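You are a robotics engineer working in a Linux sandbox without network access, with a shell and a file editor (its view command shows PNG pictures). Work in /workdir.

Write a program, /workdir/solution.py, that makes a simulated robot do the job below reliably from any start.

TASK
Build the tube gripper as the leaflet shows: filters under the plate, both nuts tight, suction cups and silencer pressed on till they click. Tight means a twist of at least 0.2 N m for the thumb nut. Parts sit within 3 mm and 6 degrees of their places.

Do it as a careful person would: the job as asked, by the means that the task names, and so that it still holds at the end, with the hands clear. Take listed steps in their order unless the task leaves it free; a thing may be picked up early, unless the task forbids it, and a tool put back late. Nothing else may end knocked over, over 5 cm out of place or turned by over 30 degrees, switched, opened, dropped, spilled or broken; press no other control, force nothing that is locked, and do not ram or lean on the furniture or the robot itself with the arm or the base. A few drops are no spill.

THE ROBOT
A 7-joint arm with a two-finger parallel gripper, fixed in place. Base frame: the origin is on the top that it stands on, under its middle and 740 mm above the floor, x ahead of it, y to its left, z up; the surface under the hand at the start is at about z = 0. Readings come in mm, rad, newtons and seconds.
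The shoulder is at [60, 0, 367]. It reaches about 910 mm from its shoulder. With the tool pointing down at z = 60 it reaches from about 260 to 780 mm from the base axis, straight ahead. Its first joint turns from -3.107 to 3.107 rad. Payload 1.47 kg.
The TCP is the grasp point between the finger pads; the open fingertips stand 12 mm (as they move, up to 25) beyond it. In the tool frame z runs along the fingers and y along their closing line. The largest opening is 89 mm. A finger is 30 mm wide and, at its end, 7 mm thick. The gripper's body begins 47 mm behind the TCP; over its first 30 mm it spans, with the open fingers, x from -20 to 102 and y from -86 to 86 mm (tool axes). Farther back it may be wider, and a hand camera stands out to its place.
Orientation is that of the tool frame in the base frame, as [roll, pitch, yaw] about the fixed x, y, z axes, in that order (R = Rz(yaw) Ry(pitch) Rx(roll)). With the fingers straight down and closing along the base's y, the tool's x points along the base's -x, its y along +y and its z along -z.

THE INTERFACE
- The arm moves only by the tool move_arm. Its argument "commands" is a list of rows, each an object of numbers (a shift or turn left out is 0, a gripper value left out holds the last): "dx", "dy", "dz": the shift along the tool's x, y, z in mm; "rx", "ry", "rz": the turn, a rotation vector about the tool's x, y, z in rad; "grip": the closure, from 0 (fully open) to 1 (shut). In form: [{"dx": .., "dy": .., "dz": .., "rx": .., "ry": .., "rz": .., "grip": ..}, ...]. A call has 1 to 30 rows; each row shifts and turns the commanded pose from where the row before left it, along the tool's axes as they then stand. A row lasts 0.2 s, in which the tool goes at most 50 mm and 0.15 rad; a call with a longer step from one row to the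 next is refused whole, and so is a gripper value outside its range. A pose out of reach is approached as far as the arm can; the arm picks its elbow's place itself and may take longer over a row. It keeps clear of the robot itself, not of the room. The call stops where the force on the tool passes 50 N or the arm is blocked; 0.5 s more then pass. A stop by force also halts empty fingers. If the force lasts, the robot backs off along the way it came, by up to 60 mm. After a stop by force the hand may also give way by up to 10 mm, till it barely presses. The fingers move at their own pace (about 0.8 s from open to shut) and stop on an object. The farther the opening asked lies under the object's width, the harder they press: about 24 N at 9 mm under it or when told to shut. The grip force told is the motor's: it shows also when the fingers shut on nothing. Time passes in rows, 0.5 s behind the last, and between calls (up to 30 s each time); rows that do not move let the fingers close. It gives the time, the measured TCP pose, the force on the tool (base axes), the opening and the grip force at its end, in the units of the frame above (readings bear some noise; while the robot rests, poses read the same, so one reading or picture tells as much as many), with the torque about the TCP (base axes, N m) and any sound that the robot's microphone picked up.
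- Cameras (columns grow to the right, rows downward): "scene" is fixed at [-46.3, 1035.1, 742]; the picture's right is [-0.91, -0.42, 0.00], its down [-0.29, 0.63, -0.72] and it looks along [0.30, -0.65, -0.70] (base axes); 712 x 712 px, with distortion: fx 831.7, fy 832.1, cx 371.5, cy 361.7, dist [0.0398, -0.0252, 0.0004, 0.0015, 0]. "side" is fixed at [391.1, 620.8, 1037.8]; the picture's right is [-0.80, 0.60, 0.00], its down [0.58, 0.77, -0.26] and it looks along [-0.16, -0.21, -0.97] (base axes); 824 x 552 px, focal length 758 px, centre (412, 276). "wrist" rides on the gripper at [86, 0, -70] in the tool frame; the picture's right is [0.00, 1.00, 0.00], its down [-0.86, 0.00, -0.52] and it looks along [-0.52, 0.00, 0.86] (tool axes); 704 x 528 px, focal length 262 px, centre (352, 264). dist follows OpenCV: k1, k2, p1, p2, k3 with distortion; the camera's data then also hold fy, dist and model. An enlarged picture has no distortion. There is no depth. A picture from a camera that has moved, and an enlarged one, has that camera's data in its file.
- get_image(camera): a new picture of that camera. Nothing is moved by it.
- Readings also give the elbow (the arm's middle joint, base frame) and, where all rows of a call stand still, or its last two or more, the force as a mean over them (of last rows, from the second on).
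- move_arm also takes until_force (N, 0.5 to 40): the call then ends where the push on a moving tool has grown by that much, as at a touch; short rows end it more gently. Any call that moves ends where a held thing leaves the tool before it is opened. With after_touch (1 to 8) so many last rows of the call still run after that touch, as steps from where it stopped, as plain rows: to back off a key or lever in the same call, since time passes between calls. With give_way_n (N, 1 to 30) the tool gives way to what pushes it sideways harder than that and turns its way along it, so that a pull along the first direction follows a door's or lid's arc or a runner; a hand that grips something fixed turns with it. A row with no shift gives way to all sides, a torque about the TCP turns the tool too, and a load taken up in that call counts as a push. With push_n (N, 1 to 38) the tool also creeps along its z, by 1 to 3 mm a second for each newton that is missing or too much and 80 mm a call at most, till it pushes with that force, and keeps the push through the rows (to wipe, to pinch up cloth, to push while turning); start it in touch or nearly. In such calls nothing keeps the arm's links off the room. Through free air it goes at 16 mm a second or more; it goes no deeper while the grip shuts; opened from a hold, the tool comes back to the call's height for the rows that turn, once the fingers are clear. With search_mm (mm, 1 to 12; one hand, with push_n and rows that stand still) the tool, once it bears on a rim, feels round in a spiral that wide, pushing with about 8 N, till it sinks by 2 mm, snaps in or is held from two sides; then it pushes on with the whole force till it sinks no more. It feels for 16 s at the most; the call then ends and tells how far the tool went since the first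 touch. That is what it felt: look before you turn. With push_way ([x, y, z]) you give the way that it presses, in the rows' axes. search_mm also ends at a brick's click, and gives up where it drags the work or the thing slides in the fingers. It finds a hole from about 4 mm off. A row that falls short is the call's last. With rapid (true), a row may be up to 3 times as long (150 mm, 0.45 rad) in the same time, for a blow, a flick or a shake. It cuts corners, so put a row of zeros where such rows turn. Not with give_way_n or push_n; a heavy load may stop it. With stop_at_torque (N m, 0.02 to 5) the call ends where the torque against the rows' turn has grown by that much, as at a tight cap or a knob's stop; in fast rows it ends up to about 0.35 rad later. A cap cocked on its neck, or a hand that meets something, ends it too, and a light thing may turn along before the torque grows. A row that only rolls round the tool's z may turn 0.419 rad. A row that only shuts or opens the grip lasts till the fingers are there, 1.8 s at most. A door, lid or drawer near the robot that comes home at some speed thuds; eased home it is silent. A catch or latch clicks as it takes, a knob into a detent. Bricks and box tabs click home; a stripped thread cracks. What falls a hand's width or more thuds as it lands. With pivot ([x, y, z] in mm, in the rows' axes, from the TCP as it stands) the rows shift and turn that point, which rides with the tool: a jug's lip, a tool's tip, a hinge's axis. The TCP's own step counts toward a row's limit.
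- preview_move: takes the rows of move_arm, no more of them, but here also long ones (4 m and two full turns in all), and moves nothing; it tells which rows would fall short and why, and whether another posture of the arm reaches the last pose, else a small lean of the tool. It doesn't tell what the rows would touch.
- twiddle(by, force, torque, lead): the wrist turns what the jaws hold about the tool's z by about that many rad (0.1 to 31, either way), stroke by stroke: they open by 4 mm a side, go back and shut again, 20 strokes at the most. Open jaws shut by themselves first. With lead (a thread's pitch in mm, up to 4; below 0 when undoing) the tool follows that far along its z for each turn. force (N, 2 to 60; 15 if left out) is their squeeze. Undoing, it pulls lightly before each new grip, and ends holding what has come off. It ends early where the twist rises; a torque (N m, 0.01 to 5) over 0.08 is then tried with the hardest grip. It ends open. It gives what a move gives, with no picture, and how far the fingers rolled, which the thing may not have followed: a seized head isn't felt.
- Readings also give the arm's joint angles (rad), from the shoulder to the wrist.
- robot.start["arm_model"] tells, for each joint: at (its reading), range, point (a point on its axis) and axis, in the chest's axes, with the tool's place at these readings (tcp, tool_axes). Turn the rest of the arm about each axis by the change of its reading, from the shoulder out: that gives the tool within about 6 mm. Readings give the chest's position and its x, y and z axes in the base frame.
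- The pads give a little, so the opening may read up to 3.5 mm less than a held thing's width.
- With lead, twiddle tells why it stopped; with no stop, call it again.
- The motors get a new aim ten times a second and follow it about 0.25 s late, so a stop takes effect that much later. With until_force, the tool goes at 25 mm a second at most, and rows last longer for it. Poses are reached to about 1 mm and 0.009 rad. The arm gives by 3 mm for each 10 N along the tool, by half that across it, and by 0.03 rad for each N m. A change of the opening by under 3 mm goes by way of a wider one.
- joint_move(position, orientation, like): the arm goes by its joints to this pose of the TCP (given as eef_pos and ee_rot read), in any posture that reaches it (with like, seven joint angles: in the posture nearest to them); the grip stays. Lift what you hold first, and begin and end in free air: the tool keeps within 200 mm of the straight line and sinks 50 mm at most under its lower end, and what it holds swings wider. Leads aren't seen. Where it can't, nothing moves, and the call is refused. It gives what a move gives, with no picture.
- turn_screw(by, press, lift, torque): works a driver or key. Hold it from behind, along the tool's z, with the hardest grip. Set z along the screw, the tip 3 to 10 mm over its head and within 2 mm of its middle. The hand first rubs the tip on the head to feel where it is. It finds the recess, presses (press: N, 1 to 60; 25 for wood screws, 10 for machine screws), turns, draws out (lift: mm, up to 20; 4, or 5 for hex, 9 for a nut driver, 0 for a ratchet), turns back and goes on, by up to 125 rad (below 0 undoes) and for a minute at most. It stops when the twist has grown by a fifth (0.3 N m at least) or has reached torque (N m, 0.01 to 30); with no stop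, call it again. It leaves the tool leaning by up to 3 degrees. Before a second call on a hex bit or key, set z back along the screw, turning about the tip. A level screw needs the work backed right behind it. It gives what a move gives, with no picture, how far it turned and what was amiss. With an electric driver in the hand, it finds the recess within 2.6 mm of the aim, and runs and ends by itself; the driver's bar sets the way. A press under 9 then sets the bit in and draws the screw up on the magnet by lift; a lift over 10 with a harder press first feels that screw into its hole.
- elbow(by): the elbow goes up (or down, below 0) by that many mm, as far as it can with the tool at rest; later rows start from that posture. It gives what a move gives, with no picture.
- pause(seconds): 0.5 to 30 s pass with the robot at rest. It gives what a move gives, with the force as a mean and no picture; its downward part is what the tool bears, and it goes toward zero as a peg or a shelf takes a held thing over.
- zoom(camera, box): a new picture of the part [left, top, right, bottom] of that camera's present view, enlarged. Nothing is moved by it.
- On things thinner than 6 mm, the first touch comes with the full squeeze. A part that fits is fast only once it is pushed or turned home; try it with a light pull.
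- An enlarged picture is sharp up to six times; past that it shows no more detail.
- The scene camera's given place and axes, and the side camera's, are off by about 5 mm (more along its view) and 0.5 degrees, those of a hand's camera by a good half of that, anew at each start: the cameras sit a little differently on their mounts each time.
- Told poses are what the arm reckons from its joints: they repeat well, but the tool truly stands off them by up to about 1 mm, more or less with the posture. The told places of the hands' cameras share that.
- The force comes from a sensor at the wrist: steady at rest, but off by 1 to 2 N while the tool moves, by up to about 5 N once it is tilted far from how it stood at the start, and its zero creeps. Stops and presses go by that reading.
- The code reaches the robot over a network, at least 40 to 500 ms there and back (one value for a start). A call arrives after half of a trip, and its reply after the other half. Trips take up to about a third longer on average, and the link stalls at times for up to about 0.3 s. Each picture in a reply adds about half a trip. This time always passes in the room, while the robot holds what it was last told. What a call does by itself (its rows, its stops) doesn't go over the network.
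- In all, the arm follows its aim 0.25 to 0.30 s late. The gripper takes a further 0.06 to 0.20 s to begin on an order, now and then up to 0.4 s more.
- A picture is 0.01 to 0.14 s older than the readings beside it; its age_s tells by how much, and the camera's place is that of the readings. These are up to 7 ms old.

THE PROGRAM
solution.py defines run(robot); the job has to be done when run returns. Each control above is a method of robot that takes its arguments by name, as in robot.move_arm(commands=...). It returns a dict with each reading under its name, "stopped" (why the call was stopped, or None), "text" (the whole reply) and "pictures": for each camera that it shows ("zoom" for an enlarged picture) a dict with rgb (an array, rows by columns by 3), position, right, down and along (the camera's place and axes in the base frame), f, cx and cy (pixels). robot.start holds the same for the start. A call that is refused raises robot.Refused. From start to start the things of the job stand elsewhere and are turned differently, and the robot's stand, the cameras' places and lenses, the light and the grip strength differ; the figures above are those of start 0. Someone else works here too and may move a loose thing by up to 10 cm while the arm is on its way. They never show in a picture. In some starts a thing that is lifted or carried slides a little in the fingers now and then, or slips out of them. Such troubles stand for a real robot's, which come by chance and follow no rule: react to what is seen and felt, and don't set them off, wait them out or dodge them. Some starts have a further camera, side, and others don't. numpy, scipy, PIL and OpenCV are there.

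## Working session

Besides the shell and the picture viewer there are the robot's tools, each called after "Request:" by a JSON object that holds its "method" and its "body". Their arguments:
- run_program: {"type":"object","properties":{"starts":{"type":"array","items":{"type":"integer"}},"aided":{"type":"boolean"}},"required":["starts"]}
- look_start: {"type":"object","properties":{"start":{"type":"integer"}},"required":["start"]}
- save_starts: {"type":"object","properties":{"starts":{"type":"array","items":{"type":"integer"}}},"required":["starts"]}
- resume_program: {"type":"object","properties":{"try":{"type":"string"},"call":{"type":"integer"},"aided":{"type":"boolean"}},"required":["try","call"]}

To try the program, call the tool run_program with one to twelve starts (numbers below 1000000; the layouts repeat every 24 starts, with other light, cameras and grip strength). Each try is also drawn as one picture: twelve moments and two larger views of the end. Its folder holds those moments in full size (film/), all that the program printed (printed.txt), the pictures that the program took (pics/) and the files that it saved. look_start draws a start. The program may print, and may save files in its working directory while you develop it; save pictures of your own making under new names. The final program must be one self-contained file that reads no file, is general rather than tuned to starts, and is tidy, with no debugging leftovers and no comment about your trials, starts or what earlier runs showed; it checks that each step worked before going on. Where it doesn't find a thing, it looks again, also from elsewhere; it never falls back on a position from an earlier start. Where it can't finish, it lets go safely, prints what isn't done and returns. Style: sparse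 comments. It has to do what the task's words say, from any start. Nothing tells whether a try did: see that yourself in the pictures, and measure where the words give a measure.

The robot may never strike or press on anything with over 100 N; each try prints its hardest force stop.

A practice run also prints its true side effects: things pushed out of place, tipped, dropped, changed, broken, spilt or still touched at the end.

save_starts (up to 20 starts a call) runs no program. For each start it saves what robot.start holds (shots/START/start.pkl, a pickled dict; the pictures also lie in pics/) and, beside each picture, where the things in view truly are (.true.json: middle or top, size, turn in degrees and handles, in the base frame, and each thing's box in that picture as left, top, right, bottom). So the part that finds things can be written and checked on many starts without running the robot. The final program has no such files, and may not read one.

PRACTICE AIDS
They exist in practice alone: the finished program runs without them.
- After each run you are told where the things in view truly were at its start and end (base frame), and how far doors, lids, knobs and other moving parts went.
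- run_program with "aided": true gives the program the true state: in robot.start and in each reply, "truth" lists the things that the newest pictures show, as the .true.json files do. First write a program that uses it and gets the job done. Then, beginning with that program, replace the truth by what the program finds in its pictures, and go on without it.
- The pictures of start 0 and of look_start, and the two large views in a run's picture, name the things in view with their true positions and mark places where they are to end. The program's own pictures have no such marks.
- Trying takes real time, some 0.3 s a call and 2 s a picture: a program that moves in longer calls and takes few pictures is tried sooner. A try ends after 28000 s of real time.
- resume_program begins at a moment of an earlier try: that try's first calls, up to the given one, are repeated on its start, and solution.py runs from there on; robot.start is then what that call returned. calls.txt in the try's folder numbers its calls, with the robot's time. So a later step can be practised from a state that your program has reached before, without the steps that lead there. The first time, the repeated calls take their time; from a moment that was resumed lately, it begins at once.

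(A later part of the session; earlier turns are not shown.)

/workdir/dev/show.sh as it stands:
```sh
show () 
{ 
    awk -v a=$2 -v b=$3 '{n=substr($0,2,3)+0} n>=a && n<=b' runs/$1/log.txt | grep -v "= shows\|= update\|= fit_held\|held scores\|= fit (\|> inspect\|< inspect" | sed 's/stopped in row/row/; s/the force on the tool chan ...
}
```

```bash
cd /workdir && cat src/55_spot.py src/57_plan.py
```

```text
# ---------------------------------------------------------------- finding loose parts

@dataclass(eq=False)
class Part:
    shape: object
    T: np.ndarray
    quality: float = 1.0
    failures: int = 0
    measured: bool = False

    @property
    def place(self):
        return self.T[:3, 3]

    @property
    def solids(self):
        return moved(self.shape.solids, self.T)


def attitudes(place, spin=0):
    """Upright, upside down and lying."""
    lying = [turn((spin + k * np.pi / 2) * Z) @ turn(np.pi / 2 * X) for k in range(4)]
    return [pose(place, axes) for axes in (np.eye(3), turn(np.pi * X), *lying)]


def measure(part, pictures, shapes, solids):
    """Fits the part, which has one of the shapes, to close views; whether it is there."""
    def best(starts, spread):
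        return max(((shape, *fit(shape, pictures, starts, spread, solids)) for shape in shapes), key=lambda f: f[2])

    if part.shape is PLATE:
        shape, T, quality = best([part.T], [7, 7, 7, 0.12, 0.12, 0.06])
    else:
        shape, T, quality = first = best(attitudes(part.place), [5, 5, 4, 0.35, 0.35, 0.35])
        if quality < 0.75:
            shape, T, quality = max(first, best(attitudes(T[:3, 3], np.pi / 4), [5, 5, 4, 0.35, 0.35, 0.35]), key=lambda f: f[2])
    if quality < 0.44 or np.mean(shares(pictures, shape, T, solids)) < 0.62:
        return False
    part.shape, part.quality, part.measured = shape, 1, True
    part.T = pose(T[:3, 3]) if shape is not PLATE and T[2, 2] > np.cos(0.07) else T
    return True


def blobs(pictures, maps, points, solids):
    """The middles of small clumps of points on whose colour the pictures agree, clearest first."""
    votes = np.array([p.read(image, points) for p, image in zip(pictures, maps)])
    lively = (votes > 0.3).sum(0) >= 2
    points, votes = points[lively], votes[:, lively]
    if not len(points):
        return []
    seen = np.array([p.sees(points, solids) for p in pictures])
    score = (votes * seen).sum(0) / (seen.sum(0) + 0.5) * ((votes * seen > 0.3).sum(0) >= 2) * (gaps(solids, points) > 2)
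    points, score = points[score > 0.2], score[score > 0.2]
    found = []
    while len(found) < 25 and score.any():
        middle = points[score.argmax()]
        for _ in range(3):
            near = np.linalg.norm((points - middle)[:, :2], axis=1) < 11
            middle = np.average(points[near], 0, score[near] ** 2 + 1e-9)
        if score[near].sum() > 3:
            found.append(middle)
        score[score.argmax()] = 0
        score[np.linalg.norm((points - middle)[:, :2], axis=1) < 18] = 0
    return found


def spot_rounds(pictures, shapes, points, solids):
    """Parts of these shapes, which share a colour, among the points."""
    maps = {p: unexplained(p, shapes[0].colour, solids) for p in pictures}
    parts = []
    for middle in blobs(pictures, list(maps.values()), points, solids):
        shown = [p for p in pictures if p.sees(middle + ring(6, 3, 6), solids).mean() > 0.7]
        shown = sorted(shown, key=lambda p: np.linalg.norm(p.eye - middle))[:4]
        if len(shown) > 1:
            fits = [Part(shape, *rough_fit(shape, shown, [maps[p] for p in shown], attitudes(middle)[::2], [4, 4, 5, 0.4, 0.4, 0.4], 120, 2))
                    for shape in shapes]
            parts.append(max(fits, key=lambda part: part.quality))
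    return parts


def spot_bush(pictures, station):
    """A nut on the body's dark foot shows only by its bright bush."""
    T, score = best_match(pictures, BUSH_MARKS, 75, [0], put(station, [0, 0, 8]), cell=1)
    return Part(NUT, shifted(T, NUT.height / 2 * Z), score)


def spot_plate(pictures, station, solids):
    maps = {p: unexplained(p, PLATE.colour, solids) for p in pictures}
    cell, rows, columns = 5, np.arange(-700, 700, 5), np.arange(-350, 450, 5)
    points = put(station, grid(rows, columns, [24]))
    seen = np.array([p.sees(points, [s for s in solids if s.half.max() > 50]) for p in pictures])
    votes = np.array([p.read(maps[p], points) for p in pictures])
    plan = ((votes * seen).sum(0) / (seen.sum(0) + 0.5)).reshape(len(rows), -1).astype(np.float32)
    offsets, found = grid(*[np.arange(-28, 29) * cell] * 2, [0]), []
    for angle in np.arange(0, np.pi, 0.08):
        distance = Solid(pose(axes=turn(angle * Z)), PLATE.half).distance(offsets).reshape(57, 57)
        inner, outer = distance <= -4, (distance > 6) & (distance < 22)
        score = cv2.filter2D(plan, -1, (inner / inner.sum() - outer / outer.sum()) / 2)
        found.append((score.max(), pose(points[score.argmax()], station[:3, :3] @ turn(angle * Z))))
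    T = max(found, key=lambda f: f[0])[1]
    shown = sorted(pictures, key=lambda p: -p.sees(put(T, PLATE.skin + 8 * Z), solids).mean().round(1) + np.linalg.norm(p.eye - T[:3, 3]) / 2000)[:3]
    return Part(PLATE, *rough_fit(PLATE, shown, [maps[p] for p in shown], [T], [9, 9, 9, 0.2, 0.2, 0.08], 800, 2.5))


# ---------------------------------------------------------------- planning

def spun(T, spins):
    return nudged(T, np.outer(spins, np.r_[0, 0, 0, T[:3, 2]]))


def displaced(tools, by):
    out = tools.copy()
    out[..., :3, 3] += by
    return out


def between(a, b, step):
    """Poses along the straight way from a to b."""
    whole = np.r_[b[:3, 3] - a[:3, 3], turn_of(b[:3, :3] @ a[:3, :3].T)]
    return nudged(a, np.outer(np.linspace(0, 1, int(np.linalg.norm(whole[:3]) / step) + 2), whole))


def risk(room):
    return np.where(room > 1, 2.5 * np.exp(-np.abs(room) / 3), np.inf)


class Space:
    """The things that the arm has to keep clear of; with give, the hand may come that much too near."""

    def __init__(self, solids, give=0):
        self.solids, self.give = solids, give
        tops = [s.frame[2, 3] + np.abs(s.frame[2, :3]) @ s.half for s in solids]
        self.floors = [s for s, top in zip(solids, tops) if top < 8.5]
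        self.walls = [s for s, top in zip(solids, tops) if top >= 8.5]
        self.tall = [s for s, top in zip(solids, tops) if top > 200 and s.distance(SHOULDER) > 0]

    def room(self, tools, opening, load=np.zeros((0, 3)), solids=None):
        """The least free room round the hand and its load at each of the tool's poses."""
        points, extra = hand_skin(round(opening))
        points, extra = np.vstack([points, load]), np.r_[extra, np.zeros(len(load))]
        return (gaps(self.solids if solids is None else solids, put(tools, points), 32) - extra).min(-1) + self.give

    def arm_room(self, joints):
        return gaps(self.tall, arm_places(joints)[1], 110).min(-1) - 70

    def approach_cost(self, tools, way, opening, shut):
        """The cost of coming to each pose against its way with the fingers open, and of shutting them there."""
        joints, cost = posture(tools)
        checks = [(0, shut, self.floors, 0.3), (0, opening, self.walls, 1), (0, shut, self.walls, 0.1)]
        checks += [(back, opening, self.walls, 0.3) for back in (12, 28, STAND_OFF)]
        joints_before, cost_before = posture(displaced(tools, STAND_OFF * way))
        cost += cost_before / 2
        for back, width, solids, weight in checks:
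            able = np.isfinite(cost)
            if able.any():
                cost[able] += weight * risk(self.room(displaced(tools, back * way)[able], width, solids=solids))
        return cost + risk(np.minimum(self.arm_room(joints), self.arm_room(joints_before)) / 3)

    def route(self, start, joints, goal, openings, load):
        """A free way: straight to a first pose, by the joints to a second, and straight on to the goal."""
        def stops(tool):
            inward = unit((SHOULDER - tool[:3, 3]) * [1, 1, 0])
            tools = np.array([shifted(tool, up * Z + pull * inward) for up, pull in grid([0, 35, 80, 140, 230], [0, 70, -70])])
            angles, cost = posture(tools)
            cost += risk(self.arm_room(angles) + self.give)
            return tools, angles, 30 * cost + np.linalg.norm(tools[:, :3, 3] - tool[:3, 3], axis=1)

        @lru_cache(None)
        def leg_is_free(end, k):
            tools = between((start, goal)[end], (firsts, seconds)[end][k], 15)
            room = self.room(tools, openings[end], load)
            return room.min() > min(room[0] - 1, 8) and self.room(tools[-1], max(openings), load) > 20

        def path(choice):
            i, j, high = choices[choice]
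            ends = np.array([first_joints[i] + drift, second_joints[j]])
            middle = np.array([[ends[:, 0].mean(), -0.1, 0, 2.0, 0, 1.24, ends[:, 6].mean()]])
            return np.vstack([ends[:1], middle[:high], ends[1:]])

        def penalty(chunk):
            i, j, _ = choices[chunk[0]]
            if not (leg_is_free(0, i) and leg_is_free(1, j)):
                return np.inf
            corners = path(chunk[0])
            angles = np.vstack([np.linspace(a, b, int(np.abs(b - a).max() / 0.06) + 2) for a, b in zip(corners, corners[1:])])
            room = self.arm_room(angles)
            free = room.min() > min(5, room[0] - 5, room[-1] - 5) and self.room(arm_places(angles)[0], openings[1], load).min() > 17
            return 0 if free else np.inf

        (firsts, first_joints, first_cost), (seconds, second_joints, second_cost) = stops(start), stops(goal)
        first_cost[0], drift = 0, joints - first_joints[0]
        choices = grid(range(len(firsts)), range(len(seconds)), [0, 1]).astype(int)
        best, _ = cheapest(first_cost[choices[:, 0]] + second_cost[choices[:, 1]] + 350 * choices[:, 2], penalty, 1)
        if best is None:
            raise Blocked('no free way for the arm')
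        return firsts[choices[best, 0]], path(best), seconds[choices[best, 1]]

    def viewpoint(self, target, distance, slant, side, others, joints):
        """A pose that looks at the target, rather from that side and not along the other rays, and its own ray."""
        spin, lean, off, far = grid(np.linspace(-2.6, 2.6, 13), [-0.3, 0, 0.3, 0.55], [0.3, 0.52, 0.72], [1, 1.25, 1.55]).T
        tools = facing_down(target, spin, lean)
        rays = np.einsum('nij,nj->ni', tools[:, :3, :3], np.column_stack([-np.sin(off), 0 * off, np.cos(off)]))
        eyes = target - distance * far[:, None] * rays
        tools[:, :3, 3] = eyes - tools[:, :3, :3] @ CAMERA[:3, 3]
        angles, cost = posture(tools)
        cost += np.abs(lean) + 2 * (far - 1) + 2 * np.abs(angle_between(rays, -Z) - slant) + 0.15 * np.abs(angles - joints).max(1)
        cost += (distance > 240) * 3 * (off - 0.3) + sum(4 * np.maximum(1.0 - angle_between(rays, ray), 0) for ray in others)
        cost += 10 * np.maximum(-0.75 - angles[:, 1], 0) + np.maximum(230 - reach_of(tools[:, :3, 3]), 0) / 10
        cost += 5 * np.maximum(np.abs(angles[:, 0] - bearing(target)) - 0.7, 0) + rays @ side
        marks = target + grid([-8, 8], [-8, 8], [0, 6])
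        blinds = [s for s in self.walls if s.distance(marks).min() > 1]

        def penalty(chunk):
            free = (self.room(tools[chunk], WIDEST) > 21) & (self.arm_room(angles[chunk]) > 10)
            return np.where(free, 6 * hidden(blinds, eyes[chunk, None], np.tile(marks, (len(chunk), 1, 1))).mean(1), np.inf)

        best, _ = cheapest(cost, penalty)
        if best is None:
            raise Blocked('no free place to look from')
        return tools[best], rays[best]

    def best_pose(self, tools, ways, shape, extra=0):
        """Of the tool's poses about a part the one that is best to come to, the opening for it, and the cost."""
        ways, width, best = np.broadcast_to(ways, (len(tools), 3)), 2 * shape.radius, (None, None, np.inf)
        prior = posture(tools)[1] + lean_cost(tools) + extra
        for margin, price in ((14, 0), (7, 0.5)):
            index, cost = cheapest(np.where(prior + price < best[2], lean_cost(tools) + extra + price, np.inf),
                                   lambda k: self.approach_cost(tools[k], ways[k], width + margin, width), 12)
            if cost < best[2]:
                best = tools[index], width + margin, cost
        return best

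    def least_cost(self, tools, width, extra):
        """For each row of poses a quick lower bound on what best_pose finds."""
        tips = grid([-16, 16], [-width / 2 - 7, width / 2 + 7], [tip_depth(width)])
        cost = np.where(put(tools, tips)[..., 2].min(-1) + self.give > 1, lean_cost(tools) + extra, np.inf)
        cost[np.isfinite(cost)] += posture(tools[np.isfinite(cost)])[1]
        return cost.min(1)

    def grasp(self, part, goals):
        """The best way to take the part so that it can be put at one of the goals: tool pose, opening and cost."""
        grips, prices = ways_to_hold(part.shape)
        spin, roll = grid(part.shape.spins, part.shape.rolls).T
        picks = spun(level(part), spin) @ nudged(pose(), np.outer(roll, np.r_[0, 0, 0, X])) @ grips[:, None]
        puts, askew = goals @ grips[:, None], 12 * np.abs(np.sin(roll))
        least = [self.least_cost(tools, 2 * part.shape.radius, extra) for tools, extra in ((picks, askew), (puts, 0))]
        found = {}

        def penalty(chunk):
            k = chunk[0]
            found[k] = self.best_pose(picks[k], -picks[k, :, :3, 2], part.shape, self.snag(part, picks[k]) + askew)
            if found[k][0] is None:
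                return np.inf
            return found[k][2] - least[0][k] + self.best_pose(puts[k], Z, part.shape)[2] - least[1][k]

        best, cost = cheapest(prices + least[0] + least[1], penalty, 1)
        return (None, None, cost) if best is None else (*found[best][:2], cost)

    def snag(self, part, tools):
        """The cost of what the part would brush against as each tool draws it out."""
        skin = put(part.T, part.shape.skin)
        room = gaps(self.walls, skin - tools[:, None, None, :3, 2] * np.array([8, 18, 30, 45])[:, None, None]).min((1, 2))
        return np.clip(-room, 0, 6) ** 2 / 2


def lean_cost(tools):
    lean = angle_between(tools[..., :3, 2], -Z)
    return np.where(lean < 1.1, lean ** 2 + lean ** 6, np.inf)


def level(part):
    """The part's pose; a round one's spun about its axis so that its y lies level."""
    if part.shape is PLATE:
        return part.T
    axis = part.T[:3, 2] * (-1 if part.shape is FILTER and part.T[2, 2] < 0 else 1)
    across = unit(np.cross(Z + 1e-6 * X, axis))
    return pose(part.place, np.column_stack([np.cross(across, axis), across, axis]))


def squared(shape, T):
    """A pose in the tool's frame, turned as the flat pads turn what they hold."""
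    axis = unit(T[:3, 2] * [1, 0, 1])
    if shape is FILTER and axis[2] > 0:
        axis = -axis
    return pose(T[:3, 3], np.column_stack([np.cross(-Y, axis), -Y, axis]))


@lru_cache(None)
def ways_to_hold(shape):
    """The tool's poses in the shape's frame, and how much worse each one holds than the best."""
    lean, rank, shift = grid(np.radians(np.arange(-160, 161, 10)), range(len(shape.grips)), shape.shifts).T
    height, depth = np.array(shape.grips)[rank.astype(int)].T
    grips = displaced(nudged(pose(axes=DOWN), np.outer(lean, np.r_[0, 0, 0, Y])), np.outer(height, Z))
    grips[:, :3, 3] += grips[:, :3, 2] * (depth - tip_depth(2 * shape.radius))[:, None]
    grips[:, :3, 3] += shift[:, None] * (X if shape is PLATE else grips[:, :3, 0])
    return grips, 0.6 * np.abs(lean) + 0.4 * rank * (1 + rank / 4) + np.abs(shift / shape.shifts[4]) ** 1.5
```

```bash
cd /workdir && cat src/60_job.py; cat dev/tail.py
```

```text
# ---------------------------------------------------------------- what is where

RESTS = [(3, 0, 0), (4.5, 0, 4), (6, 0.25, 4), (20, 1.15, 4), (21, 1.15, 11), (23, 1.57, 5), (25, 1.75, 6)]  # price, tilt, drop


class Bench:
    def __init__(self):
        self.station, self.fixed, self.done, self.loose = pose(), STAND, [], []

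    def locate(self, pictures, anew):
        """Finds the station with the leaflet and the parcels behind it."""
        def match(marks, reach, turns, place):
            yaw = turn_of(self.station[:3, :3])[2]
            return best_match(pictures, marks, reach, yaw + turns, put(self.station, place))[0]

        if anew:
            self.station = best_match(pictures, STATION_MARKS, 750, np.arange(0, 2 * np.pi, 0.075), cell=8)[0]
        self.station = match(STATION_MARKS, 45, np.linspace(-0.08, 0.08, 9), [0, 0, 0])
        self.backdrop = STAND + moved(LEAFLET, match(LEAFLET_MARKS, 100, np.linspace(-0.3, 0.3, 21), [0, -320, 0]))
        for x in (-430, 430):
            self.backdrop += moved(PARCEL, match(PARCEL_MARKS, 40, np.linspace(-0.12, 0.12, 7), [x, -318, 0]))

    def home(self, seat):
        return self.station @ pose(seat.place)

    def seat_poses(self, seat):
        return spun(shifted(self.home(seat), seat.slack * Z), seat.shape.spins)

    def solids(self, but=None):
        mounted = [s for seat in self.done if seat is not but for s in moved(seat.shape.solids, self.home(seat))]
        lying = [s for part in self.loose if part is not but for s in part.solids]
        return self.backdrop + moved(FIXTURES + ROOM, self.station) + mounted + lying

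    def space(self, but=None, give=0):
        return Space(self.solids(but), give)

    def wanted(self, colour):
        """The shapes of that colour that are not all mounted yet."""
        return [shape for shape in SHAPES if shape.colour == colour and any(s.shape is shape and s not in self.done for s in SEATS)]

    def is_gone(self, part, pictures):
        points = put(part.T, part.shape.core)
        for picture in pictures:
            seen = picture.sees(points, self.solids(part))
            if seen.mean() > 0.7 and picture.read(picture.colours[part.shape.colour], points[seen]).mean() < 0.12:
                return True
        return False

    def update(self, pictures, middle, reach):
        """Brings the list of loose parts within reach of the middle up to date."""
        self.loose = [p for p in self.loose if self.wanted(p.shape.colour)
                      and (np.linalg.norm(p.place - middle) > reach or not self.is_gone(p, pictures))]
        if reach > 150 and PLATE not in [thing.shape for thing in self.done + self.loose]:
            self.add(spot_plate(pictures, self.station, self.solids()))
        if reach > 300 and NUT in self.wanted('dark'):
            self.add(spot_bush(pictures, self.station))
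        points = np.vstack([grid(np.arange(-600, 600, 3), np.arange(-250, 380, 3), [9, 17, 27]),
                            grid(np.arange(-117, 117, 3), np.arange(-27, 28, 3), [64, 78])])
        points = put(self.station, points)
        points = points[np.linalg.norm((points - middle)[:, :2], axis=1) < reach]
        for shapes in filter(None, map(self.wanted, ('bronze', 'blue', 'dark'))):
            for part in sorted(spot_rounds(pictures, shapes, points, self.solids()), key=lambda part: -part.quality):
                self.add(part)

    def add(self, part):
        twins = [p for p in self.loose if p.shape.colour == part.shape.colour and np.linalg.norm(p.place - part.place) < 16]
        if part.quality > 0.33 and not twins and gaps(self.solids(), part.place[None])[0] > 0:
            self.loose.append(part)

    def free_spots(self, part):
        """A few places on the mat with room to put the part down and to take it up again."""
        spots = put(self.station, grid(np.arange(-480, 481, 20), np.arange(-170, 261, 20), [0]))
        others = [s for s in self.solids(part) if s.frame[2, 3] > 0]
        room = gaps(others, spots + 3 * Z, 200) - part.shape.size
        room = np.minimum(room, gaps(others, spots + 70 * Z, 200) - part.shape.size)
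        cost = np.abs(reach_of(spots) - 520) / 100 - np.minimum(room, 110) / 25
        cost += 3 * np.maximum(bearing(spots) - 1.1, 0) + np.where(room > 20, np.linalg.norm(spots - part.place, axis=1) / 400, np.inf)
        chosen = []
        while len(chosen) < 3 and np.isfinite(cost).any():
            chosen.append(spots[cost.argmin()])
            cost[np.linalg.norm(spots - chosen[-1], axis=1) < 120] = np.inf
        return chosen

    def rests(self, part):
        """Ways to set the part down more upright than it is, each a price and poses; it falls the last bit."""
        spots, now = self.free_spots(part), angle_between(level(part)[:3, 2], Z)
        for price, tilt, drop in RESTS:
            if spots and tilt <= now:
                height = drop - (part.shape.skin @ turn(tilt * Y)[2]).min()
                spins = np.arange(16) * np.pi / 8 if tilt < 1 else grid([-1.57, 1.57], [-0.4, 0, 0.4]).sum(1)
                yield price, np.array([pose(spot + height * Z, turn((bearing(spot) + spin) * Z) @ turn(side * Y))
                                       for spot in spots for spin in spins for side in {tilt, -tilt}])

    def plan(self, part, seat):
        """The tool's pose and opening to take the part, and where to put it first if it can't go straight to the seat."""
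        for give in (0, 2.5)[:1 + (part.failures > 1)]:
            space, best, least = self.space(part, give), None, np.inf
            for price, goals in chain([(0, self.seat_poses(seat))], self.rests(part)):
                if least < price + 1:
                    break
                tool, opening, cost = space.grasp(part, goals)
                if cost + price < least:
                    best, least = (tool, opening, goals if price else None), cost + price
            if best:
                return best


# ---------------------------------------------------------------- the job

class Job:
    def __init__(self, robot):
        self.robot, self.arm, self.bench = robot, Arm(robot), Bench()
        self.held, self.mount, self.todo, self.begun = None, np.zeros(6), list(SEATS), set()
        self.doubts = 0  # each one makes the next looks come from another side
        self.mat = mat_colour(robot.start['pictures']['scene']['rgb'])
        self.lens = Picture(robot.start['pictures']['wrist'], self.mat).moved(np.linalg.inv(self.arm.tool))

    # moving and looking

    def travel(self, tool, opening=None):
        arm = self.arm
        load = put(self.held.T, self.held.shape.skin) if self.held else np.zeros((0, 3))

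        def route(give):
            return self.bench.space(give=give).route(arm.tool, arm.joints, tool, (arm.opening, opening or arm.opening), load)

        try:
            first, corners, second = route(0)
        except Blocked:
            arm.feel(shifted(arm.tool, np.clip(250 - arm.tool[2, 3], 1, 60) * Z), 6)
            first, corners, second = route(8)
        if opening and abs(opening - arm.opening) > 1 or not np.allclose(first, arm.tool):
            arm.follow([] if np.allclose(first, arm.tool) else [first], opening=opening)
        for k in range(1, len(corners)):
            arm.sweep(corners[k - 1], corners[k], second if k == len(corners) - 1 else None)
        if not np.allclose(second, tool):
            arm.follow([tool])

    def hand(self):
        return moved(finger_solids(self.arm.opening) + body_solids(self.arm.opening), self.arm.tool)

    def shoot(self, target=None, field=None):
        """A picture from the hand's camera; with field, enlarged to that many mm about the target."""
        if field is None:
            return Picture(self.robot.get_image(camera='wrist')['pictures']['wrist'], self.mat, self.hand(), self.mount)
        lens, target = self.lens, put(np.linalg.inv(self.arm.tool), target)
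        half = np.clip(field * lens.f[0] / np.linalg.norm(target - lens.eye) / lens.size[1], 1 / 6, 0.99) * lens.size / 2
        middle = np.clip(lens.project(target), half, lens.size - half)
        reply = self.robot.zoom(camera='wrist', box=np.round(np.r_[middle - half, middle + half]).astype(int).tolist())
        return Picture(reply['pictures']['zoom'], self.mat, self.hand(), self.mount)

    def views(self, target, count, distance, slant, field=None):
        pictures, rays, side = [], [], min(self.doubts, 1) * turn(2.4 * self.doubts * Z)[0]
        for _ in range(count + 3):
            tool, ray = self.bench.space().viewpoint(target, distance, slant, side, rays, self.arm.joints)
            rays.append(ray)
            with suppress(Blocked):
                self.travel(tool, WIDEST)
                pictures.append(self.shoot(target, field))
            if len(pictures) == count:
                return pictures
        raise Blocked('no way to a place to look from')

    def wide_views(self, x, y=20):
        return self.views(put(self.bench.station, [x, y, 56]), 3, 330, 0.5)

    def get_bearings(self):
        """Finds the station, measures it and the camera's mount, and lists the loose parts."""
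        bench = self.bench
        pictures = [Picture(data, mat_colour(data['rgb']), self.hand()) for data in self.robot.start['pictures'].values()]
        for _ in range(3):
            bench.locate(pictures, anew=True)
            wide = self.wide_views(0)
            self.mat = np.median([mat_colour(p.rgb) for p in wide], 0)
            for picture in wide:
                picture.mat = self.mat
            bench.locate(wide, anew=False)
            station, mount, quality = calibrate(self.views(put(bench.station, [0, 10, 56]), 4, 220, 0.5, 220), bench.station)
            if quality > 0.35:
                break
            pictures += wide
        else:
            raise Trouble('the body was not found')
        self.mount = mount
        for picture in wide + [self.lens]:
            picture.remount(mount)
        wide += self.wide_views(330) + self.wide_views(-330)
        bench.locate(wide, anew=False)
        bench.station = station
        bench.update(wide, station[:3, 3], 800)

    def survey(self):
        self.doubts += 1
        y = (20, 140, -60)[self.doubts % 3]
        self.bench.update([p for x in (300, 0, -300) for p in self.wide_views(x, y)], self.bench.station[:3, 3], 800)

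    def look_round(self, place):
        self.bench.update(self.views(place * [1, 1, 0] + 40 * Z, 3, 280, 0.5), place, 220)

    def close_views(self, part):
        return self.views(part.place, 2, *((280, 0.5, 320) if part.shape is PLATE else (220, 0.68, 160)))

    def inspect(self, part):
        """Measures a loose part and notes its neighbours; whether it is there."""
        bench = self.bench
        pictures = self.close_views(part)
        bench.loose = [p for p in bench.loose if p.measured or gaps(part.solids, p.place[None])[0] > 8 or p is part]
        there = measure(part, pictures, bench.wanted(part.shape.colour), bench.solids(part))
        bench.loose = [p for p in bench.loose if p is not part and not (there and gaps(part.solids, p.place[None])[0] < 4)]
        bench.loose += [part] * there
        bench.update(pictures, part.place, 85)
        return there

    def find(self, shape):
        """A loose part of that shape, freshly measured."""
        surveys, tried = 0, []
        while surveys < 3 and len(tried) < 15:
            likely = [p for p in self.bench.loose if p not in tried and (p.failures < 3 or surveys)
                      and (p.shape is shape or p.shape.colour == shape.colour and not p.measured)]
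            if not likely:
                surveys += 1
                self.survey()
                continue
            part = min(likely, key=lambda p: (p.shape is not shape, p.failures, -p.quality))
            tried.append(part)
            with suppress(Blocked):
                if not self.inspect(part):
                    if part.quality > 0.6:
                        self.look_round(part.place)
                elif part.shape is shape:
                    return part
        raise Trouble(f'no {shape.name} was found')

    # handling parts

    def holds(self, shape):
        return abs(self.arm.opening - 2 * shape.radius) < 2.5

    def pick(self, part, tool, opening):
        arm, bench, name = self.arm, self.bench, part.shape.name
        before = shifted(tool, -STAND_OFF * tool[:3, 2])
        self.travel(before, opening)
        arm.settle(before)
        seen = shows(self.shoot(part.place, 3 * part.shape.size), part.shape, part.T, bench.solids(part), 2.2)
        if seen is not None and seen < 0.55:
            raise Trouble(f'the {name} has moved')
        arm.feel(tool, 4)
        if np.linalg.norm(arm.tool[:3, 3] - tool[:3, 3]) > 2.5:
            raise Trouble('the fingers touched something')
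        arm.open(0)
        if not self.holds(part.shape):
            raise Trouble(f'the {name} was missed')
        T = np.linalg.inv(arm.tool) @ part.T
        if arm.feel(before, 12):
            if self.holds(part.shape):
                arm.feel(tool, 4)
            raise Trouble(f'the {name} did not come along')
        bench.loose.remove(part)
        self.held = Part(part.shape, squared(part.shape, shifted(T, -T[1, 3] * Y)), failures=part.failures)

    def check_hold(self):
        """Measures how the part sits in the fingers."""
        held, back = self.held, np.linalg.inv(self.arm.tool)
        if not self.holds(held.shape):
            raise Trouble(f'the {held.shape.name} has slipped')
        picture = self.shoot(put(self.arm.tool, held.place), 3.2 * held.shape.size).moved(back)
        held.T = squared(held.shape, fit_held(held.shape, picture, held.T, moved(self.bench.solids(), back)))

    def choose(self, goals, stay):
        """The tool's pose at the best of the goals, and the opening to let go there; stay favours near ones."""
        tools = goals @ np.linalg.inv(self.held.T)
        turns = Rotation.from_matrix(tools[:, :3, :3] @ self.arm.tool[:3, :3].T).magnitude()
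        shifts = np.linalg.norm(tools[:, :3, 3] - self.arm.tool[:3, 3], axis=1) / 100
        for give in (0, 3, 12):
            tool, opening, _ = self.bench.space(give=give).best_pose(tools, Z, self.held.shape, stay * (turns + shifts))
            if tool is not None:
                return tool, opening
        raise Blocked(f'the {self.held.shape.name} cannot be put down as it is held')

    def hover(self, goals, height):
        """Brings the held part over the best of the goals and measures it there; gives what choose gives."""
        tool, opening = self.choose(goals, 0.05)
        for _ in range(3):
            self.travel(shifted(tool, height * Z))
            self.check_hold()
            tool, opening = self.choose(goals, 2)
            if Rotation.from_matrix(tool[:3, :3] @ self.arm.tool[:3, :3].T).magnitude() < 0.3:
                return tool, opening
        raise Trouble(f'the {self.held.shape.name} keeps turning in the fingers')

    def let_go(self, opening):
        self.arm.open(opening)
        self.held = None
        self.arm.follow([shifted(self.arm.tool, STAND_OFF * Z)], 25)

    def put_down(self, tool, opening):
        self.arm.settle(shifted(tool, 20 * Z))
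        self.arm.feel(shifted(tool, -12 * Z), 4, 2.5)
        self.bench.loose.append(Part(self.held.shape, self.arm.tool @ self.held.T, failures=self.held.failures))
        self.let_go(opening)

    def fetch(self, seat):
        """Takes up a part for the seat; whether it is held fit to go there, or was only put down in a better way."""
        part = self.find(seat.shape)
        part.failures += 1
        plan = self.bench.plan(part, seat)
        if plan is None:
            raise Blocked(f'the {part.shape.name} cannot be gripped where it is')
        tool, opening, rests = plan
        self.pick(part, tool, opening)
        if rests is not None:
            self.put_down(*self.hover(rests, 35))
        return rests is None

    def insert(self, seat):
        """Feels the held part onto its mate, presses it home and lets go."""
        arm, lead = self.arm, seat.entry - seat.slack

        def is_home():
            short = put(arm.tool, self.held.place)[2] - self.bench.home(seat)[2, 3]
            return short < seat.slack + 2 and (arm.clicks > clicks or not seat.clicks)

        for _ in range(3):
            tool, opening = self.hover(self.bench.seat_poses(seat), max(lead + 16, 60 * (seat.shape is SILENCER)))
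            arm.settle(shifted(tool, (lead + 4) * Z))
            clicks = arm.clicks
            arm.feel(shifted(tool, -(seat.slack + 4) * Z), seat.force, 2)
            if not is_home() and self.holds(seat.shape):
                arm.move([{}] * 10, push_n=seat.force + 6, search_mm=3, push_way=(-Z @ arm.tool[:3, :3]).tolist())
            if is_home():
                return self.let_go(opening)
            arm.feel(shifted(arm.tool, (lead + 16) * Z), 25)
        raise Trouble(f'the {seat.shape.name} did not go home')

    def stroke(self, tool):
        """Turns the nut, and once it meets the plate on in small steps; the greatest twist read at rest."""
        arm, twist = self.arm, 0
        arm.settle(tool)
        zero = arm.reply['ft_torque'][2]
        arm.open(0)
        if not self.holds(NUT):
            raise Trouble('the thumb nut is not on its stud')
        if arm.move([{'dz': 0.5}] + [{'rz': STROKE / 7}] * 7, stop_at_torque=0.1)['stopped']:
            for _ in range(20):
                twist = max(twist, arm.move([{'rz': 0.08}])['ft_torque'][2] - zero)
                if twist > 1.35 * TIGHT:
                    break
        arm.open(42)
        return twist

    def tighten(self, seat):
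        """Runs the nut down its stud; whether it ends tight."""
        place = put(self.bench.home(seat), [0, 0, tip_depth(2 * NUT.radius) - 3])
        tool = facing_down(place, np.array([STROKE / 2]), np.zeros(1))[0]
        self.travel(shifted(tool, STAND_OFF * Z), 42)
        if self.arm.feel(tool, 6):
            raise Trouble('the fingers touched something')
        tight = any(self.stroke(tool) > 1.12 * TIGHT for _ in range(24))
        self.arm.follow([shifted(self.arm.tool, STAND_OFF * Z)], 25)
        return tight

    def verify(self, seat, pictures):
        """Whether the part sits in its place; notes it as mounted, as loose or as missing."""
        bench, shape, home = self.bench, seat.shape, self.bench.home(seat)
        bench.loose = [p for p in bench.loose if p.shape.colour != shape.colour or np.linalg.norm(p.place - home[:3, 3]) > 16]
        part, solids = Part(shape, home), bench.solids(seat)
        sits = min(shares(pictures, shape, home, solids)) > 0.8
        for again in range(2):
            if not sits:
                self.doubts += again
                pictures = pictures + self.close_views(part)
                sits = np.median(shares(pictures, shape, home, solids)) > 0.8
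        there = sits or measure(part, pictures[-2:], [shape], solids)
        off, tilt = part.place - home[:3, 3], angle_between(level(part)[:3, 2], Z)
        sits = there and np.linalg.norm(off) < 2.5 and tilt < 0.1
        mounted = sits or there and shape is NUT and np.linalg.norm(off[:2]) < 2.5 and tilt < 0.15
        bench.done = [other for other in bench.done if other is not seat] + [seat] * bool(mounted)
        bench.loose += [part] * (there and not mounted)
        return sits

    def recover(self):
        """Gets the hand empty and clear after something went wrong, and looks at what lies about."""
        arm, held = self.arm, self.held
        if held and arm.opening > 4:
            rests = self.bench.rests(Part(held.shape, arm.tool @ held.T))
            tool, opening = self.choose(np.vstack([goals for _, goals in rests]), 0.5)
            self.travel(shifted(tool, 35 * Z))
            self.put_down(tool, opening)
        else:
            self.held = None
            arm.open(min(max(arm.opening, 28) + 8, WIDEST))
            arm.feel(shifted(arm.tool, -STAND_OFF * arm.tool[:3, 2]), 15)
        with suppress(Blocked):
            self.look_round(arm.tool[:3, 3])

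    def fill(self, seat):
        bench, upset = self.bench, False
        for _ in range(12):
            try:
                if upset:
                    self.recover()
                    if seat in self.begun:
                        self.verify(seat, [])
                    upset = False
                if seat not in bench.done:
                    if not self.fetch(seat):
                        continue
                    self.begun.add(seat)
                    self.insert(seat)
                    bench.done.append(seat)
                tight = seat.shape is not NUT or self.tighten(seat)
                if self.verify(seat, [self.shoot(bench.home(seat)[:3, 3], 4 * seat.shape.size)]) and tight:
                    return
                raise Trouble(f'the {seat.shape.name} does not sit right')
            except (Trouble, self.robot.Refused) as trouble:
                print(f'Trying again: {trouble}.')
                upset, self.doubts = True, self.doubts + 1
        raise Trouble(f'the {seat.shape.name} could not be fitted')

    def build(self):
        self.get_bearings()
        for _ in range(3):
            while self.todo:
                self.fill(self.todo[0])
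                del self.todo[0]
            pictures = self.views(put(self.bench.station, [0, 10, 75]), 2, 240, 0.5, 280)
            self.todo = [seat for seat in SEATS if seat.shape not in (FILTER, PLATE) and not self.verify(seat, pictures)]
            if not self.todo:
                return

    def leave(self):
        """Ends with the hand empty and well clear of the work."""
        if self.held:
            self.recover()
        self.arm.feel(shifted(self.arm.tool, 40 * Z), 10)


def run(robot):
    job = Job(robot)
    for step in (job.build, job.leave):
        try:
            step()
        except (Trouble, robot.Refused) as trouble:
            print(f'Stopped: {trouble}.')
    print('Not done: ' + ', '.join(seat.shape.name for seat in job.todo) if job.todo else 'The tube gripper is built.')


# ==== dev logging
import pickle, time, builtins, traceback
np.set_printoptions(precision=1, suppress=True, linewidth=220)
LOG = open('log.txt', 'w'); REC = []; STATE = dict(n=0, depth=0, job=None, t=0)
def log(*a): builtins.print(f"[{STATE['n']:3d} {STATE['t']:5.0f}]" + '  ' * STATE['depth'], *a, file=LOG, flush=True)
def print(*a): log('PRINT', *a); STATE.setdefault('said', []).append(a[0])
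def brief(v):
    job = STATE['job']
    if isinstance(v, Part): return f'<{v.shape.name} {brief(v.T)} q{v.quality:.2f}>'
    if isinstance(v, Seat): return f'<seat {v.shape.name} {v.place}>'
    if isinstance(v, (Round, Plate)): return v.name
    if isinstance(v, Picture): return f'pic{v.n}'
    if isinstance(v, np.ndarray) and v.shape == (4, 4): return f'{v[:3, 3]}/{np.degrees(angle_between(v[:3, 2], Z)):.1f}'
    if isinstance(v, np.ndarray): return str(v) if v.size < 8 else f'array{v.shape}'
    if isinstance(v, (list, tuple)): return '(' + ', '.join(map(brief, v)) + ')' if len(v) < 7 else f'list{len(v)}'
    if isinstance(v, (float, np.floating)): return f'{v:.2f}'
    return str(v) if isinstance(v, (int, bool, str, np.bool_, type(None))) else type(v).__name__
def light(v):
    if isinstance(v, Picture): return ('pic', {k: x for k, x in v.__dict__.items() if k not in ('rgb', 'colours', 'smooth', 'hand')}, light(v.hand))
    if isinstance(v, Solid): return ('solid', v.frame, v.half, v.round, v.colour)
    if isinstance(v, (Round, Plate)): return ('shape', v.name)
    if isinstance(v, Part): return ('part', v.shape.name, v.T.copy(), v.quality)
    if isinstance(v, (list, tuple)): return [light(x) for x in v]
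    return v.copy() if isinstance(v, np.ndarray) else v
def watch(owner, name, enter=False, keep=False):
    f = owner[name] if isinstance(owner, dict) else getattr(owner, name)
    skip = not isinstance(owner, dict)
    def g(*a, **k):
        t = time.process_time(); args = brief(list(a[skip:])[:6]); saved = light(a[skip:]) if keep else None
        if enter: log('>', name, args)
        STATE['depth'] += 1
        try: r = f(*a, **k)
        except Exception as e:
            STATE['depth'] -= 1; log('!', name, '' if enter else args, repr(e)); raise
        STATE['depth'] -= 1; t = time.process_time() - t
        if not enter or r is not None: log('<' if enter else '=', name, '' if enter else args, '->', brief(r), f'cpu {t:.1f}' if t > 1.5 else '')
        if keep: REC.append((STATE['n'], name, saved, light(r)))
        if name == 'update': log('loose', ' '.join(brief(p) for p in a[0].loose))
        return r
    owner.__setitem__(name, g) if isinstance(owner, dict) else setattr(owner, name, g)
for n in ('fit', 'fit_held', 'shows', 'calibrate', 'spot_bush'): watch(globals(), n, keep=True)
for n in ('grasp',): watch(Space, n)
_stroke = Job.stroke
def _st(self, tool):
    r = _stroke(self, tool)
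    if r: log('TWIST', round(r, 2), 'grip', STATE.get('grip'), 'steps', STATE.get('steps'))
    return r
Job.stroke = _st
watch(Bench, 'update', keep=True)
for n in ('get_bearings', 'survey', 'look_round', 'inspect', 'pick', 'put_down', 'insert', 'tighten', 'recover', 'fill', 'drag', 'verify'):
    if hasattr(Job, n): watch(Job, n, True)
def nearest(place):
    ts = STATE.get('truth') or []
    return min(ts, key=lambda t: np.linalg.norm(np.array(t['centre']) - place)) if ts else None
def against(tag, shape, T, frame):
    mid = put(T, [0, 0, 7 if shape is PLATE else 0]); t = nearest(mid)
    if t: log('TRUTH', tag, t['name'], 'truth-est', frame[:3, :3].T @ (np.array(t['centre']) - mid), 'tilt', t['tilt'], 'est', np.degrees(angle_between(T[:3, 2], Z)).round(1))
_ch, _ms = Job.check_hold, measure
def _check(self): _ch(self); against('held', self.held.shape, self.arm.tool @ self.held.T, self.arm.tool)
def measure(part, *a):
    r = _ms(part, *a); against('loose' if r else 'absent', part.shape, part.T, pose()); return r
Job.check_hold = _check
_init = Picture.__init__
def _pinit(self, data, *a): _init(self, data, *a); self.n = data.get('n', 0)
Picture.__init__ = _pinit
class Spy:
    def __init__(self, robot): self.r, self.start, self.Refused = robot, robot.start, robot.Refused
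    def __getattr__(self, name):
        def call(**k):
            try: r = getattr(self.r, name)(**k)
            except self.Refused as e: log('REFUSED', name, e); raise
            STATE['n'] += 1; STATE['t'] = r.get('time_s', STATE['t'])
            for p in (r.get('pictures') or {}).values(): p['n'] = STATE['n']
            if r.get('truth'): REC.append((STATE['n'], 'truth', r['truth'], None)); STATE['truth'] = r['truth']
            if 'stop_at_torque' in k: STATE['grip'], STATE['steps'] = r['grasp_force'], []
            if k.get('commands') == [{'rz': 0.08}]: STATE['steps'].append(r['ft_torque'][2])
            opts = {a: b for a, b in k.items() if a not in ('commands', 'position', 'orientation', 'like', 'box', 'camera')}
            if 'eef_pos' in r and (opts or r['stopped'] or r.get('heard') or 'grip' in str(k.get('commands')) and len(k['commands']) == 1):
                log(name, opts, 'p', r['eef_pos'], 'F', r['force'], 'w', r['gripper_width'], r.get('heard') or '', (r['stopped'] or '')[:150], r['text'][-300:].replace('\n', '|') if 'search_mm' in k else '', (r['ft_torque'], r['grasp_force'], r['joint angles'][6]) if 'stop_at_torque' in k else '')
            if name == 'move_arm' and STATE['job']:
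                nominal = posture(pose(r['eef_pos'], Rotation.from_euler('xyz', r['ee_rot']).as_matrix()))[0]
                if np.abs(nominal - r['joint angles'])[:6].max() > .6 and STATE['n'] > 3: log('DRIFT', np.round(nominal * 100), np.round(np.array(r['joint angles']) * 100))
            if name == 'joint_move':
                off = np.array(r['joint angles']) - k['like']
                if np.abs(off).max() > .15: log('POSTURE off', np.round(off * 100))
            return r
        return call
_run, _jinit = run, Job.__init__
def _ji(self, robot): STATE['job'] = self; _jinit(self, robot)
Job.__init__ = _ji
def run(robot):
    t0 = time.time()
    try: _run(Spy(robot))
    except Exception: log(traceback.format_exc()); builtins.print(traceback.format_exc()[-600:])
    job = STATE['job']
    log('END done', len(job.bench.done), 'real', round(time.time() - t0), 'cpu', round(time.process_time()), 'station', brief(job.bench.station))
    builtins.print(STATE.get('said', [''])[-1][:40], 'retries', len(STATE.get('said', [])) - 1)
    pickle.dump(dict(rec=REC, station=job.bench.station, mount=job.mount), open('log.pkl', 'wb'))
```

```bash
cd /workdir && source dev/show.sh; show 033_start72 30 50 200; echo ------; show 033_start73 112 135 200
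```

```text
[ 31 71] loose <cup plate [182.5 589.9 15.5]/8.4 q0.80> <filter [311.4 584.2 12. ]/176.1 q0.95> <filter [190.3 398.2 12.3]/172.5 q0.86> <suction cup [374.7 502.2 13.8]/6.5 q1.00> <suction cup [442.3 2
[ 31 71] = grasp (<filter [433.1 475.9 10.9]/0.0 q1.00>, array(24, 4, 4)) -> ([433.1 475.9 34.5]/180.0, 30, 0.74) 
[ 31 71] > pick (<filter [433.1 475.9 10.9]/0.0 q1.00>, [433.1 475.9 34.5]/180.0, 30)
[ 32 75] move_arm {} p [374.1, 480.0, 107.1] F [0.2, 0.3, 0.2] w 30.0 
[ 38 86] move_arm {'until_force': 4} p [433.5, 476.4, 34.3] F [0.2, -0.1, -0.1] w 30.0 
[ 39 87] move_arm {} p [433.3, 476.2, 34.0] F [-0.1, 0.0, 0.1] w 0.0 
[ 39 87] ! pick Trouble('the filter was missed')
[ 39 87] PRINT Trying again: the filter was missed.
[ 39 87] > recover ()
[ 40 88] move_arm {} p [433.3, 476.2, 34.0] F [-0.1, 0.1, 0.0] w 36.0 
[ 41 92] move_arm {'until_force': 15} p [433.3, 475.7, 78.8] F [0.0, 0.0, -0.1] w 36.0 
[ 41 92] > look_round ([433.3 475.7 78.8])
[ 42 93] move_arm {} p [433.4, 475.9, 78.8] F [0.1, 0.2, -0.1] w 88.8 
[ 48 104] loose <cup plate [182.5 589.9 15.5]/8.4 q0.80> <filter [311.4 584.2 12. ]/176.1 q0.95> <filter [190.3 398.2 12.3]/172.5 q0.86> <suction cup [374.7 502.2 13.8]/6.5 q1.00> <suction cup [442.3 
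------
[112 217] move_arm {} p [305.0, 400.4, 79.7] F [-0.2, -0.1, -0.1] w 29.5 
[114 219] > verify (<seat filter (50, 0, 51)>, (pic114))
[114 219] < verify -> True 
[114 219] > fill (<seat cup plate (0, 0, 61)>)
[115 221] move_arm {} p [305.3, 400.4, 124.3] F [-0.2, 0.2, -0.1] w 88.8 
[119 230] loose <suction cup [452.9 -6.1 13.5]/5.6 q0.99> <suction cup [467.4 299.7 12.9]/2.1 q0.97> <suction cup [486.2 154.8 13.8]/8.2 q0.97> <suction cup [367.2 128.2 18.7]/11.5 q0.94> <suction cup
[119 230] = grasp (<cup plate [315.7 672.4 16. ]/4.5 q1.00>, array(2, 4, 4)) -> ([327.3 649.4 36.4]/174.3, 70, 2.37) 
[119 230] > pick (<cup plate [315.7 672.4 16. ]/4.5 q1.00>, [327.3 649.4 36.4]/174.3, 70)
[120 233] move_arm {} p [358.2, 556.4, 134.3] F [0.4, 0.1, 0.0] w 70.0 
[123 238] move_arm {'until_force': 4} p [327.8, 649.3, 35.9] F [0.4, 0.3, 0.4] w 70.0 
[124 240] move_arm {} p [327.7, 649.6, 36.0] F [-0.3, -0.6, 2.4] w 56.0 
[125 243] move_arm {'until_force': 12} p [327.9, 646.1, 64.1] F [0.1, 0.3, -0.3] w 0.0 row 8: the held thing left the tool; the commanded pose is now the measured one 
[125 243] ! pick Trouble('the cup plate did not come along')
[125 243] PRINT Trying again: the cup plate did not come along.
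[125 243] > recover ()
[126 244] move_arm {} p [327.7, 646.5, 64.6] F [0.4, 0.1, 0.1] w 36.0 
[127 247] move_arm {'until_force': 15} p [330.1, 642.1, 109.3] F [0.1, 0.2, 0.0] w 36.0 
[127 247] > look_round ([330.1 642.1 109.3])
[128 249] move_arm {} p [329.7, 642.0, 109.2] F [-0.2, 0.1, -0.4] w 88.8 
[134 258] loose <suction cup [452.9 -6.1 13.5]/5.6 q0.99> <suction cup [467.4 299.7 12.9]/2.1 q0.97> <suction cup [486.2 154.8 13.8]/8.2 q0.97> <suction cup [367.2 128.2 18.7]/11.5 q0.94> <suction cup
```

```bash
cd /workdir && source dev/show.sh; show 033_start79 52 100 200; echo ...; show 033_start79 484 520 200
```

```text
[ 55 101] loose <cup plate [ 567.8 -356.3 20.4]/6.7 q0.90> <filter [ 595.9 -176.9 11.7]/5.7 q0.86> <suction cup [ 527.9 -140.6 13.1]/5.5 q0.96> <suction cup [ 183.7 -421.8 13.7]/5.5 q0.95> <suction cu
[ 55 101] = grasp (<filter [ 605.9 -267. 11.5]/0.0 q1.00>, array(24, 4, 4)) -> ([ 605.9 -267. 35.1]/180.0, 30, 0.81) 
[ 55 101] > pick (<filter [ 605.9 -267. 11.5]/0.0 q1.00>, [ 605.9 -267. 35.1]/180.0, 30)
[ 56 105] move_arm {} p [659.3, -292.7, 108.8] F [-0.4, 0.3, 0.2] w 30.4 
[ 59 110] move_arm {'until_force': 4} p [606.0, -267.2, 35.4] F [-0.3, 0.0, 0.2] w 30.4 
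[ 60 111] move_arm {} p [605.8, -267.1, 35.1] F [-0.2, 0.0, 0.2] w 16.0 
[ 61 114] move_arm {'until_force': 12} p [606.6, -267.5, 68.2] F [0.0, 0.0, -0.1] w 0.0 row 9: the held thing left the tool; the commanded pose is now the measured one 
[ 61 114] ! pick Trouble('the filter did not come along')
[ 61 114] PRINT Trying again: the filter did not come along.
[ 61 114] > recover ()
[ 62 115] move_arm {} p [606.7, -267.2, 69.1] F [-0.1, -0.1, 0.1] w 35.9 
[ 63 118] move_arm {'until_force': 15} p [606.8, -267.1, 114.3] F [-0.1, 0.1, -0.1] w 35.9 
[ 63 118] > look_round ([ 606.8 -267.1 114.3])
[ 64 120] move_arm {} p [606.9, -267.1, 114.2] F [-0.1, -0.1, -0.1] w 88.3 
[ 70 127] loose <cup plate [ 567.8 -356.3 20.4]/6.7 q0.90> <filter [ 595.9 -176.9 11.7]/5.7 q0.86> <suction cup [ 527.9 -140.6 13.1]/5.5 q0.96> <suction cup [ 183.7 -421.8 13.7]/5.5 q0.95> <suction cu
[ 74 135] loose <cup plate [ 567.8 -356.3 20.4]/6.7 q0.90> <suction cup [ 527.9 -140.6 13.1]/5.5 q0.96> <suction cup [ 183.7 -421.8 13.7]/5.5 q0.95> <suction cup [ 359.1 -365.9 12.9]/4.7 q0.93> <sucti
[ 74 135] = grasp (<filter [ 595.2 -177.6 11.4]/0.0 q1.00>, array(24, 4, 4)) -> ([ 595.2 -177.6 35. ]/180.0, 30, 0.74) 
[ 74 135] > pick (<filter [ 595.2 -177.6 11.4]/0.0 q1.00>, [ 595.2 -177.6 35. ]/180.0, 30)
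[ 75 139] move_arm {} p [618.2, -231.4, 107.2] F [-0.3, 0.0, 0.0] w 30.0 
[ 80 148] move_arm {'until_force': 4} p [595.4, -176.8, 35.5] F [-0.2, 0.0, 0.3] w 30.0 
[ 81 149] move_arm {} p [595.4, -176.8, 35.5] F [-0.4, 0.2, 0.4] w 16.0 
[ 82 151] move_arm {'until_force': 12} p [594.6, -177.5, 79.3] F [-0.3, 0.0, -0.3] w 16.0 
[ 82 151] > insert (<seat filter (0, 0, 51)>)
[ 84 155] joint_move {} p [400.0, -254.2, 139.9] F [-0.2, 0.2, 0.1] w 0.0 the held thing left the tool; the commanded pose is now the measured one 
[ 84 155] ! insert Trouble('the arm was stopped: the held thing left the tool; the commanded pose is now the measured one')
[ 84 155] PRINT Trying again: the arm was stopped: the held thing left the tool; the commanded pose is now the measured one.
[ 84 155] > recover ()
[ 85 156] move_arm {} p [400.0, -254.2, 139.9] F [-0.3, 0.1, 0.2] w 35.9 
[ 86 159] move_arm {'until_force': 15} p [400.1, -254.5, 185.5] F [-0.2, 0.0, 0.0] w 35.9 
[ 86 159] > look_round ([ 400.1 -254.5 185.5])
[ 87 160] move_arm {} p [400.1, -254.5, 185.2] F [-0.1, 0.0, -0.1] w 88.7 
[ 93 168] loose <cup plate [ 567.8 -356.3 20.4]/6.7 q0.90> <suction cup [ 527.9 -140.6 13.1]/5.5 q0.96> <suction cup [ 183.7 -421.8 13.7]/5.5 q0.95> <suction cup [ 359.1 -365.9 12.9]/4.7 q0.93> <sucti
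[ 93 168] > verify (<seat filter (0, 0, 51)>, ())
...
[486 897] move_arm {'until_force': 4} p [185.0, -422.3, 34.3] F [-0.5, -0.6, 0.1] w 35.9 
[487 898] move_arm {} p [184.9, -422.2, 34.2] F [-0.4, -0.7, 0.1] w 22.0 
[488 901] move_arm {'until_force': 12} p [185.2, -422.0, 79.4] F [-0.6, -0.8, -0.2] w 22.0 
[488 901] > insert (<seat suction cup (0, -17, 86)>)
[491 905] move_arm {} p [398.9, -270.6, 165.3] F [-1.0, -0.3, -1.0] w 0.0 row 1: the held thing left the tool; the commanded pose is now the measured one 
[491 905] ! insert Trouble('the arm was stopped: row 1: the held thing left the tool; the commanded pose is now the measured one')
[491 905] PRINT Trying again: the arm was stopped: row 1: the held thing left the tool; the commanded pose is now the measured one.
[491 905] > recover ()
[492 906] move_arm {} p [399.7, -271.4, 166.4] F [-0.5, -0.7, -0.1] w 35.9 
[493 908] move_arm {'until_force': 15} p [399.8, -271.6, 212.3] F [-0.5, -0.8, -0.1] w 35.9 
[493 908] > look_round ([ 399.8 -271.6 212.3])
[494 910] move_arm {} p [399.8, -271.6, 212.0] F [-0.6, -0.8, -0.1] w 88.7 
[500 916] loose <suction cup [ 359.1 -365.9 12.9]/4.7 q0.93> <suction cup [ 46.6 -443.7 13.1]/2.5 q0.91> <suction cup [ 402.8 -150.4 12.5]/7.2 q0.89> <suction cup [ 94.3 -238.3 18.6]/9.2 q0.86> <silen
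[500 916] > verify (<seat suction cup (0, -17, 86)>, ())
[508 931] < verify -> False cpu 1.7
[512 938] loose <suction cup [ 359.1 -365.9 12.9]/4.7 q0.93> <suction cup [ 46.6 -443.7 13.1]/2.5 q0.91> <suction cup [ 402.8 -150.4 12.5]/7.2 q0.89> <suction cup [ 94.3 -238.3 18.6]/9.2 q0.86> <silen
[512 938] = grasp (<suction cup [ 277. -387.8 12.6]/0.0 q1.00>, array(24, 4, 4)) -> ([ 274.4 -389.3 33.4]/170.0, 36, 0.52) 
[512 938] > pick (<suction cup [ 277. -387.8 12.6]/0.0 q1.00>, [ 274.4 -389.3 33.4]/170.0, 36)
[513 941] move_arm {} p [267.9, -408.1, 134.3] F [-0.4, -0.8, 0.0] w 36.5 
[516 945] move_arm {'until_force': 4} p [274.5, -389.9, 33.4] F [-0.3, -0.8, 0.2] w 36.5 
[517 947] move_arm {} p [274.7, -389.8, 33.1] F [-0.3, -0.6, 0.3] w 21.7 
[518 949] move_arm {'until_force': 12} p [267.6, -393.1, 77.5] F [-0.5, -0.6, -0.2] w 21.7 
[518 949] > insert (<seat suction cup (0, -17, 86)>)
```

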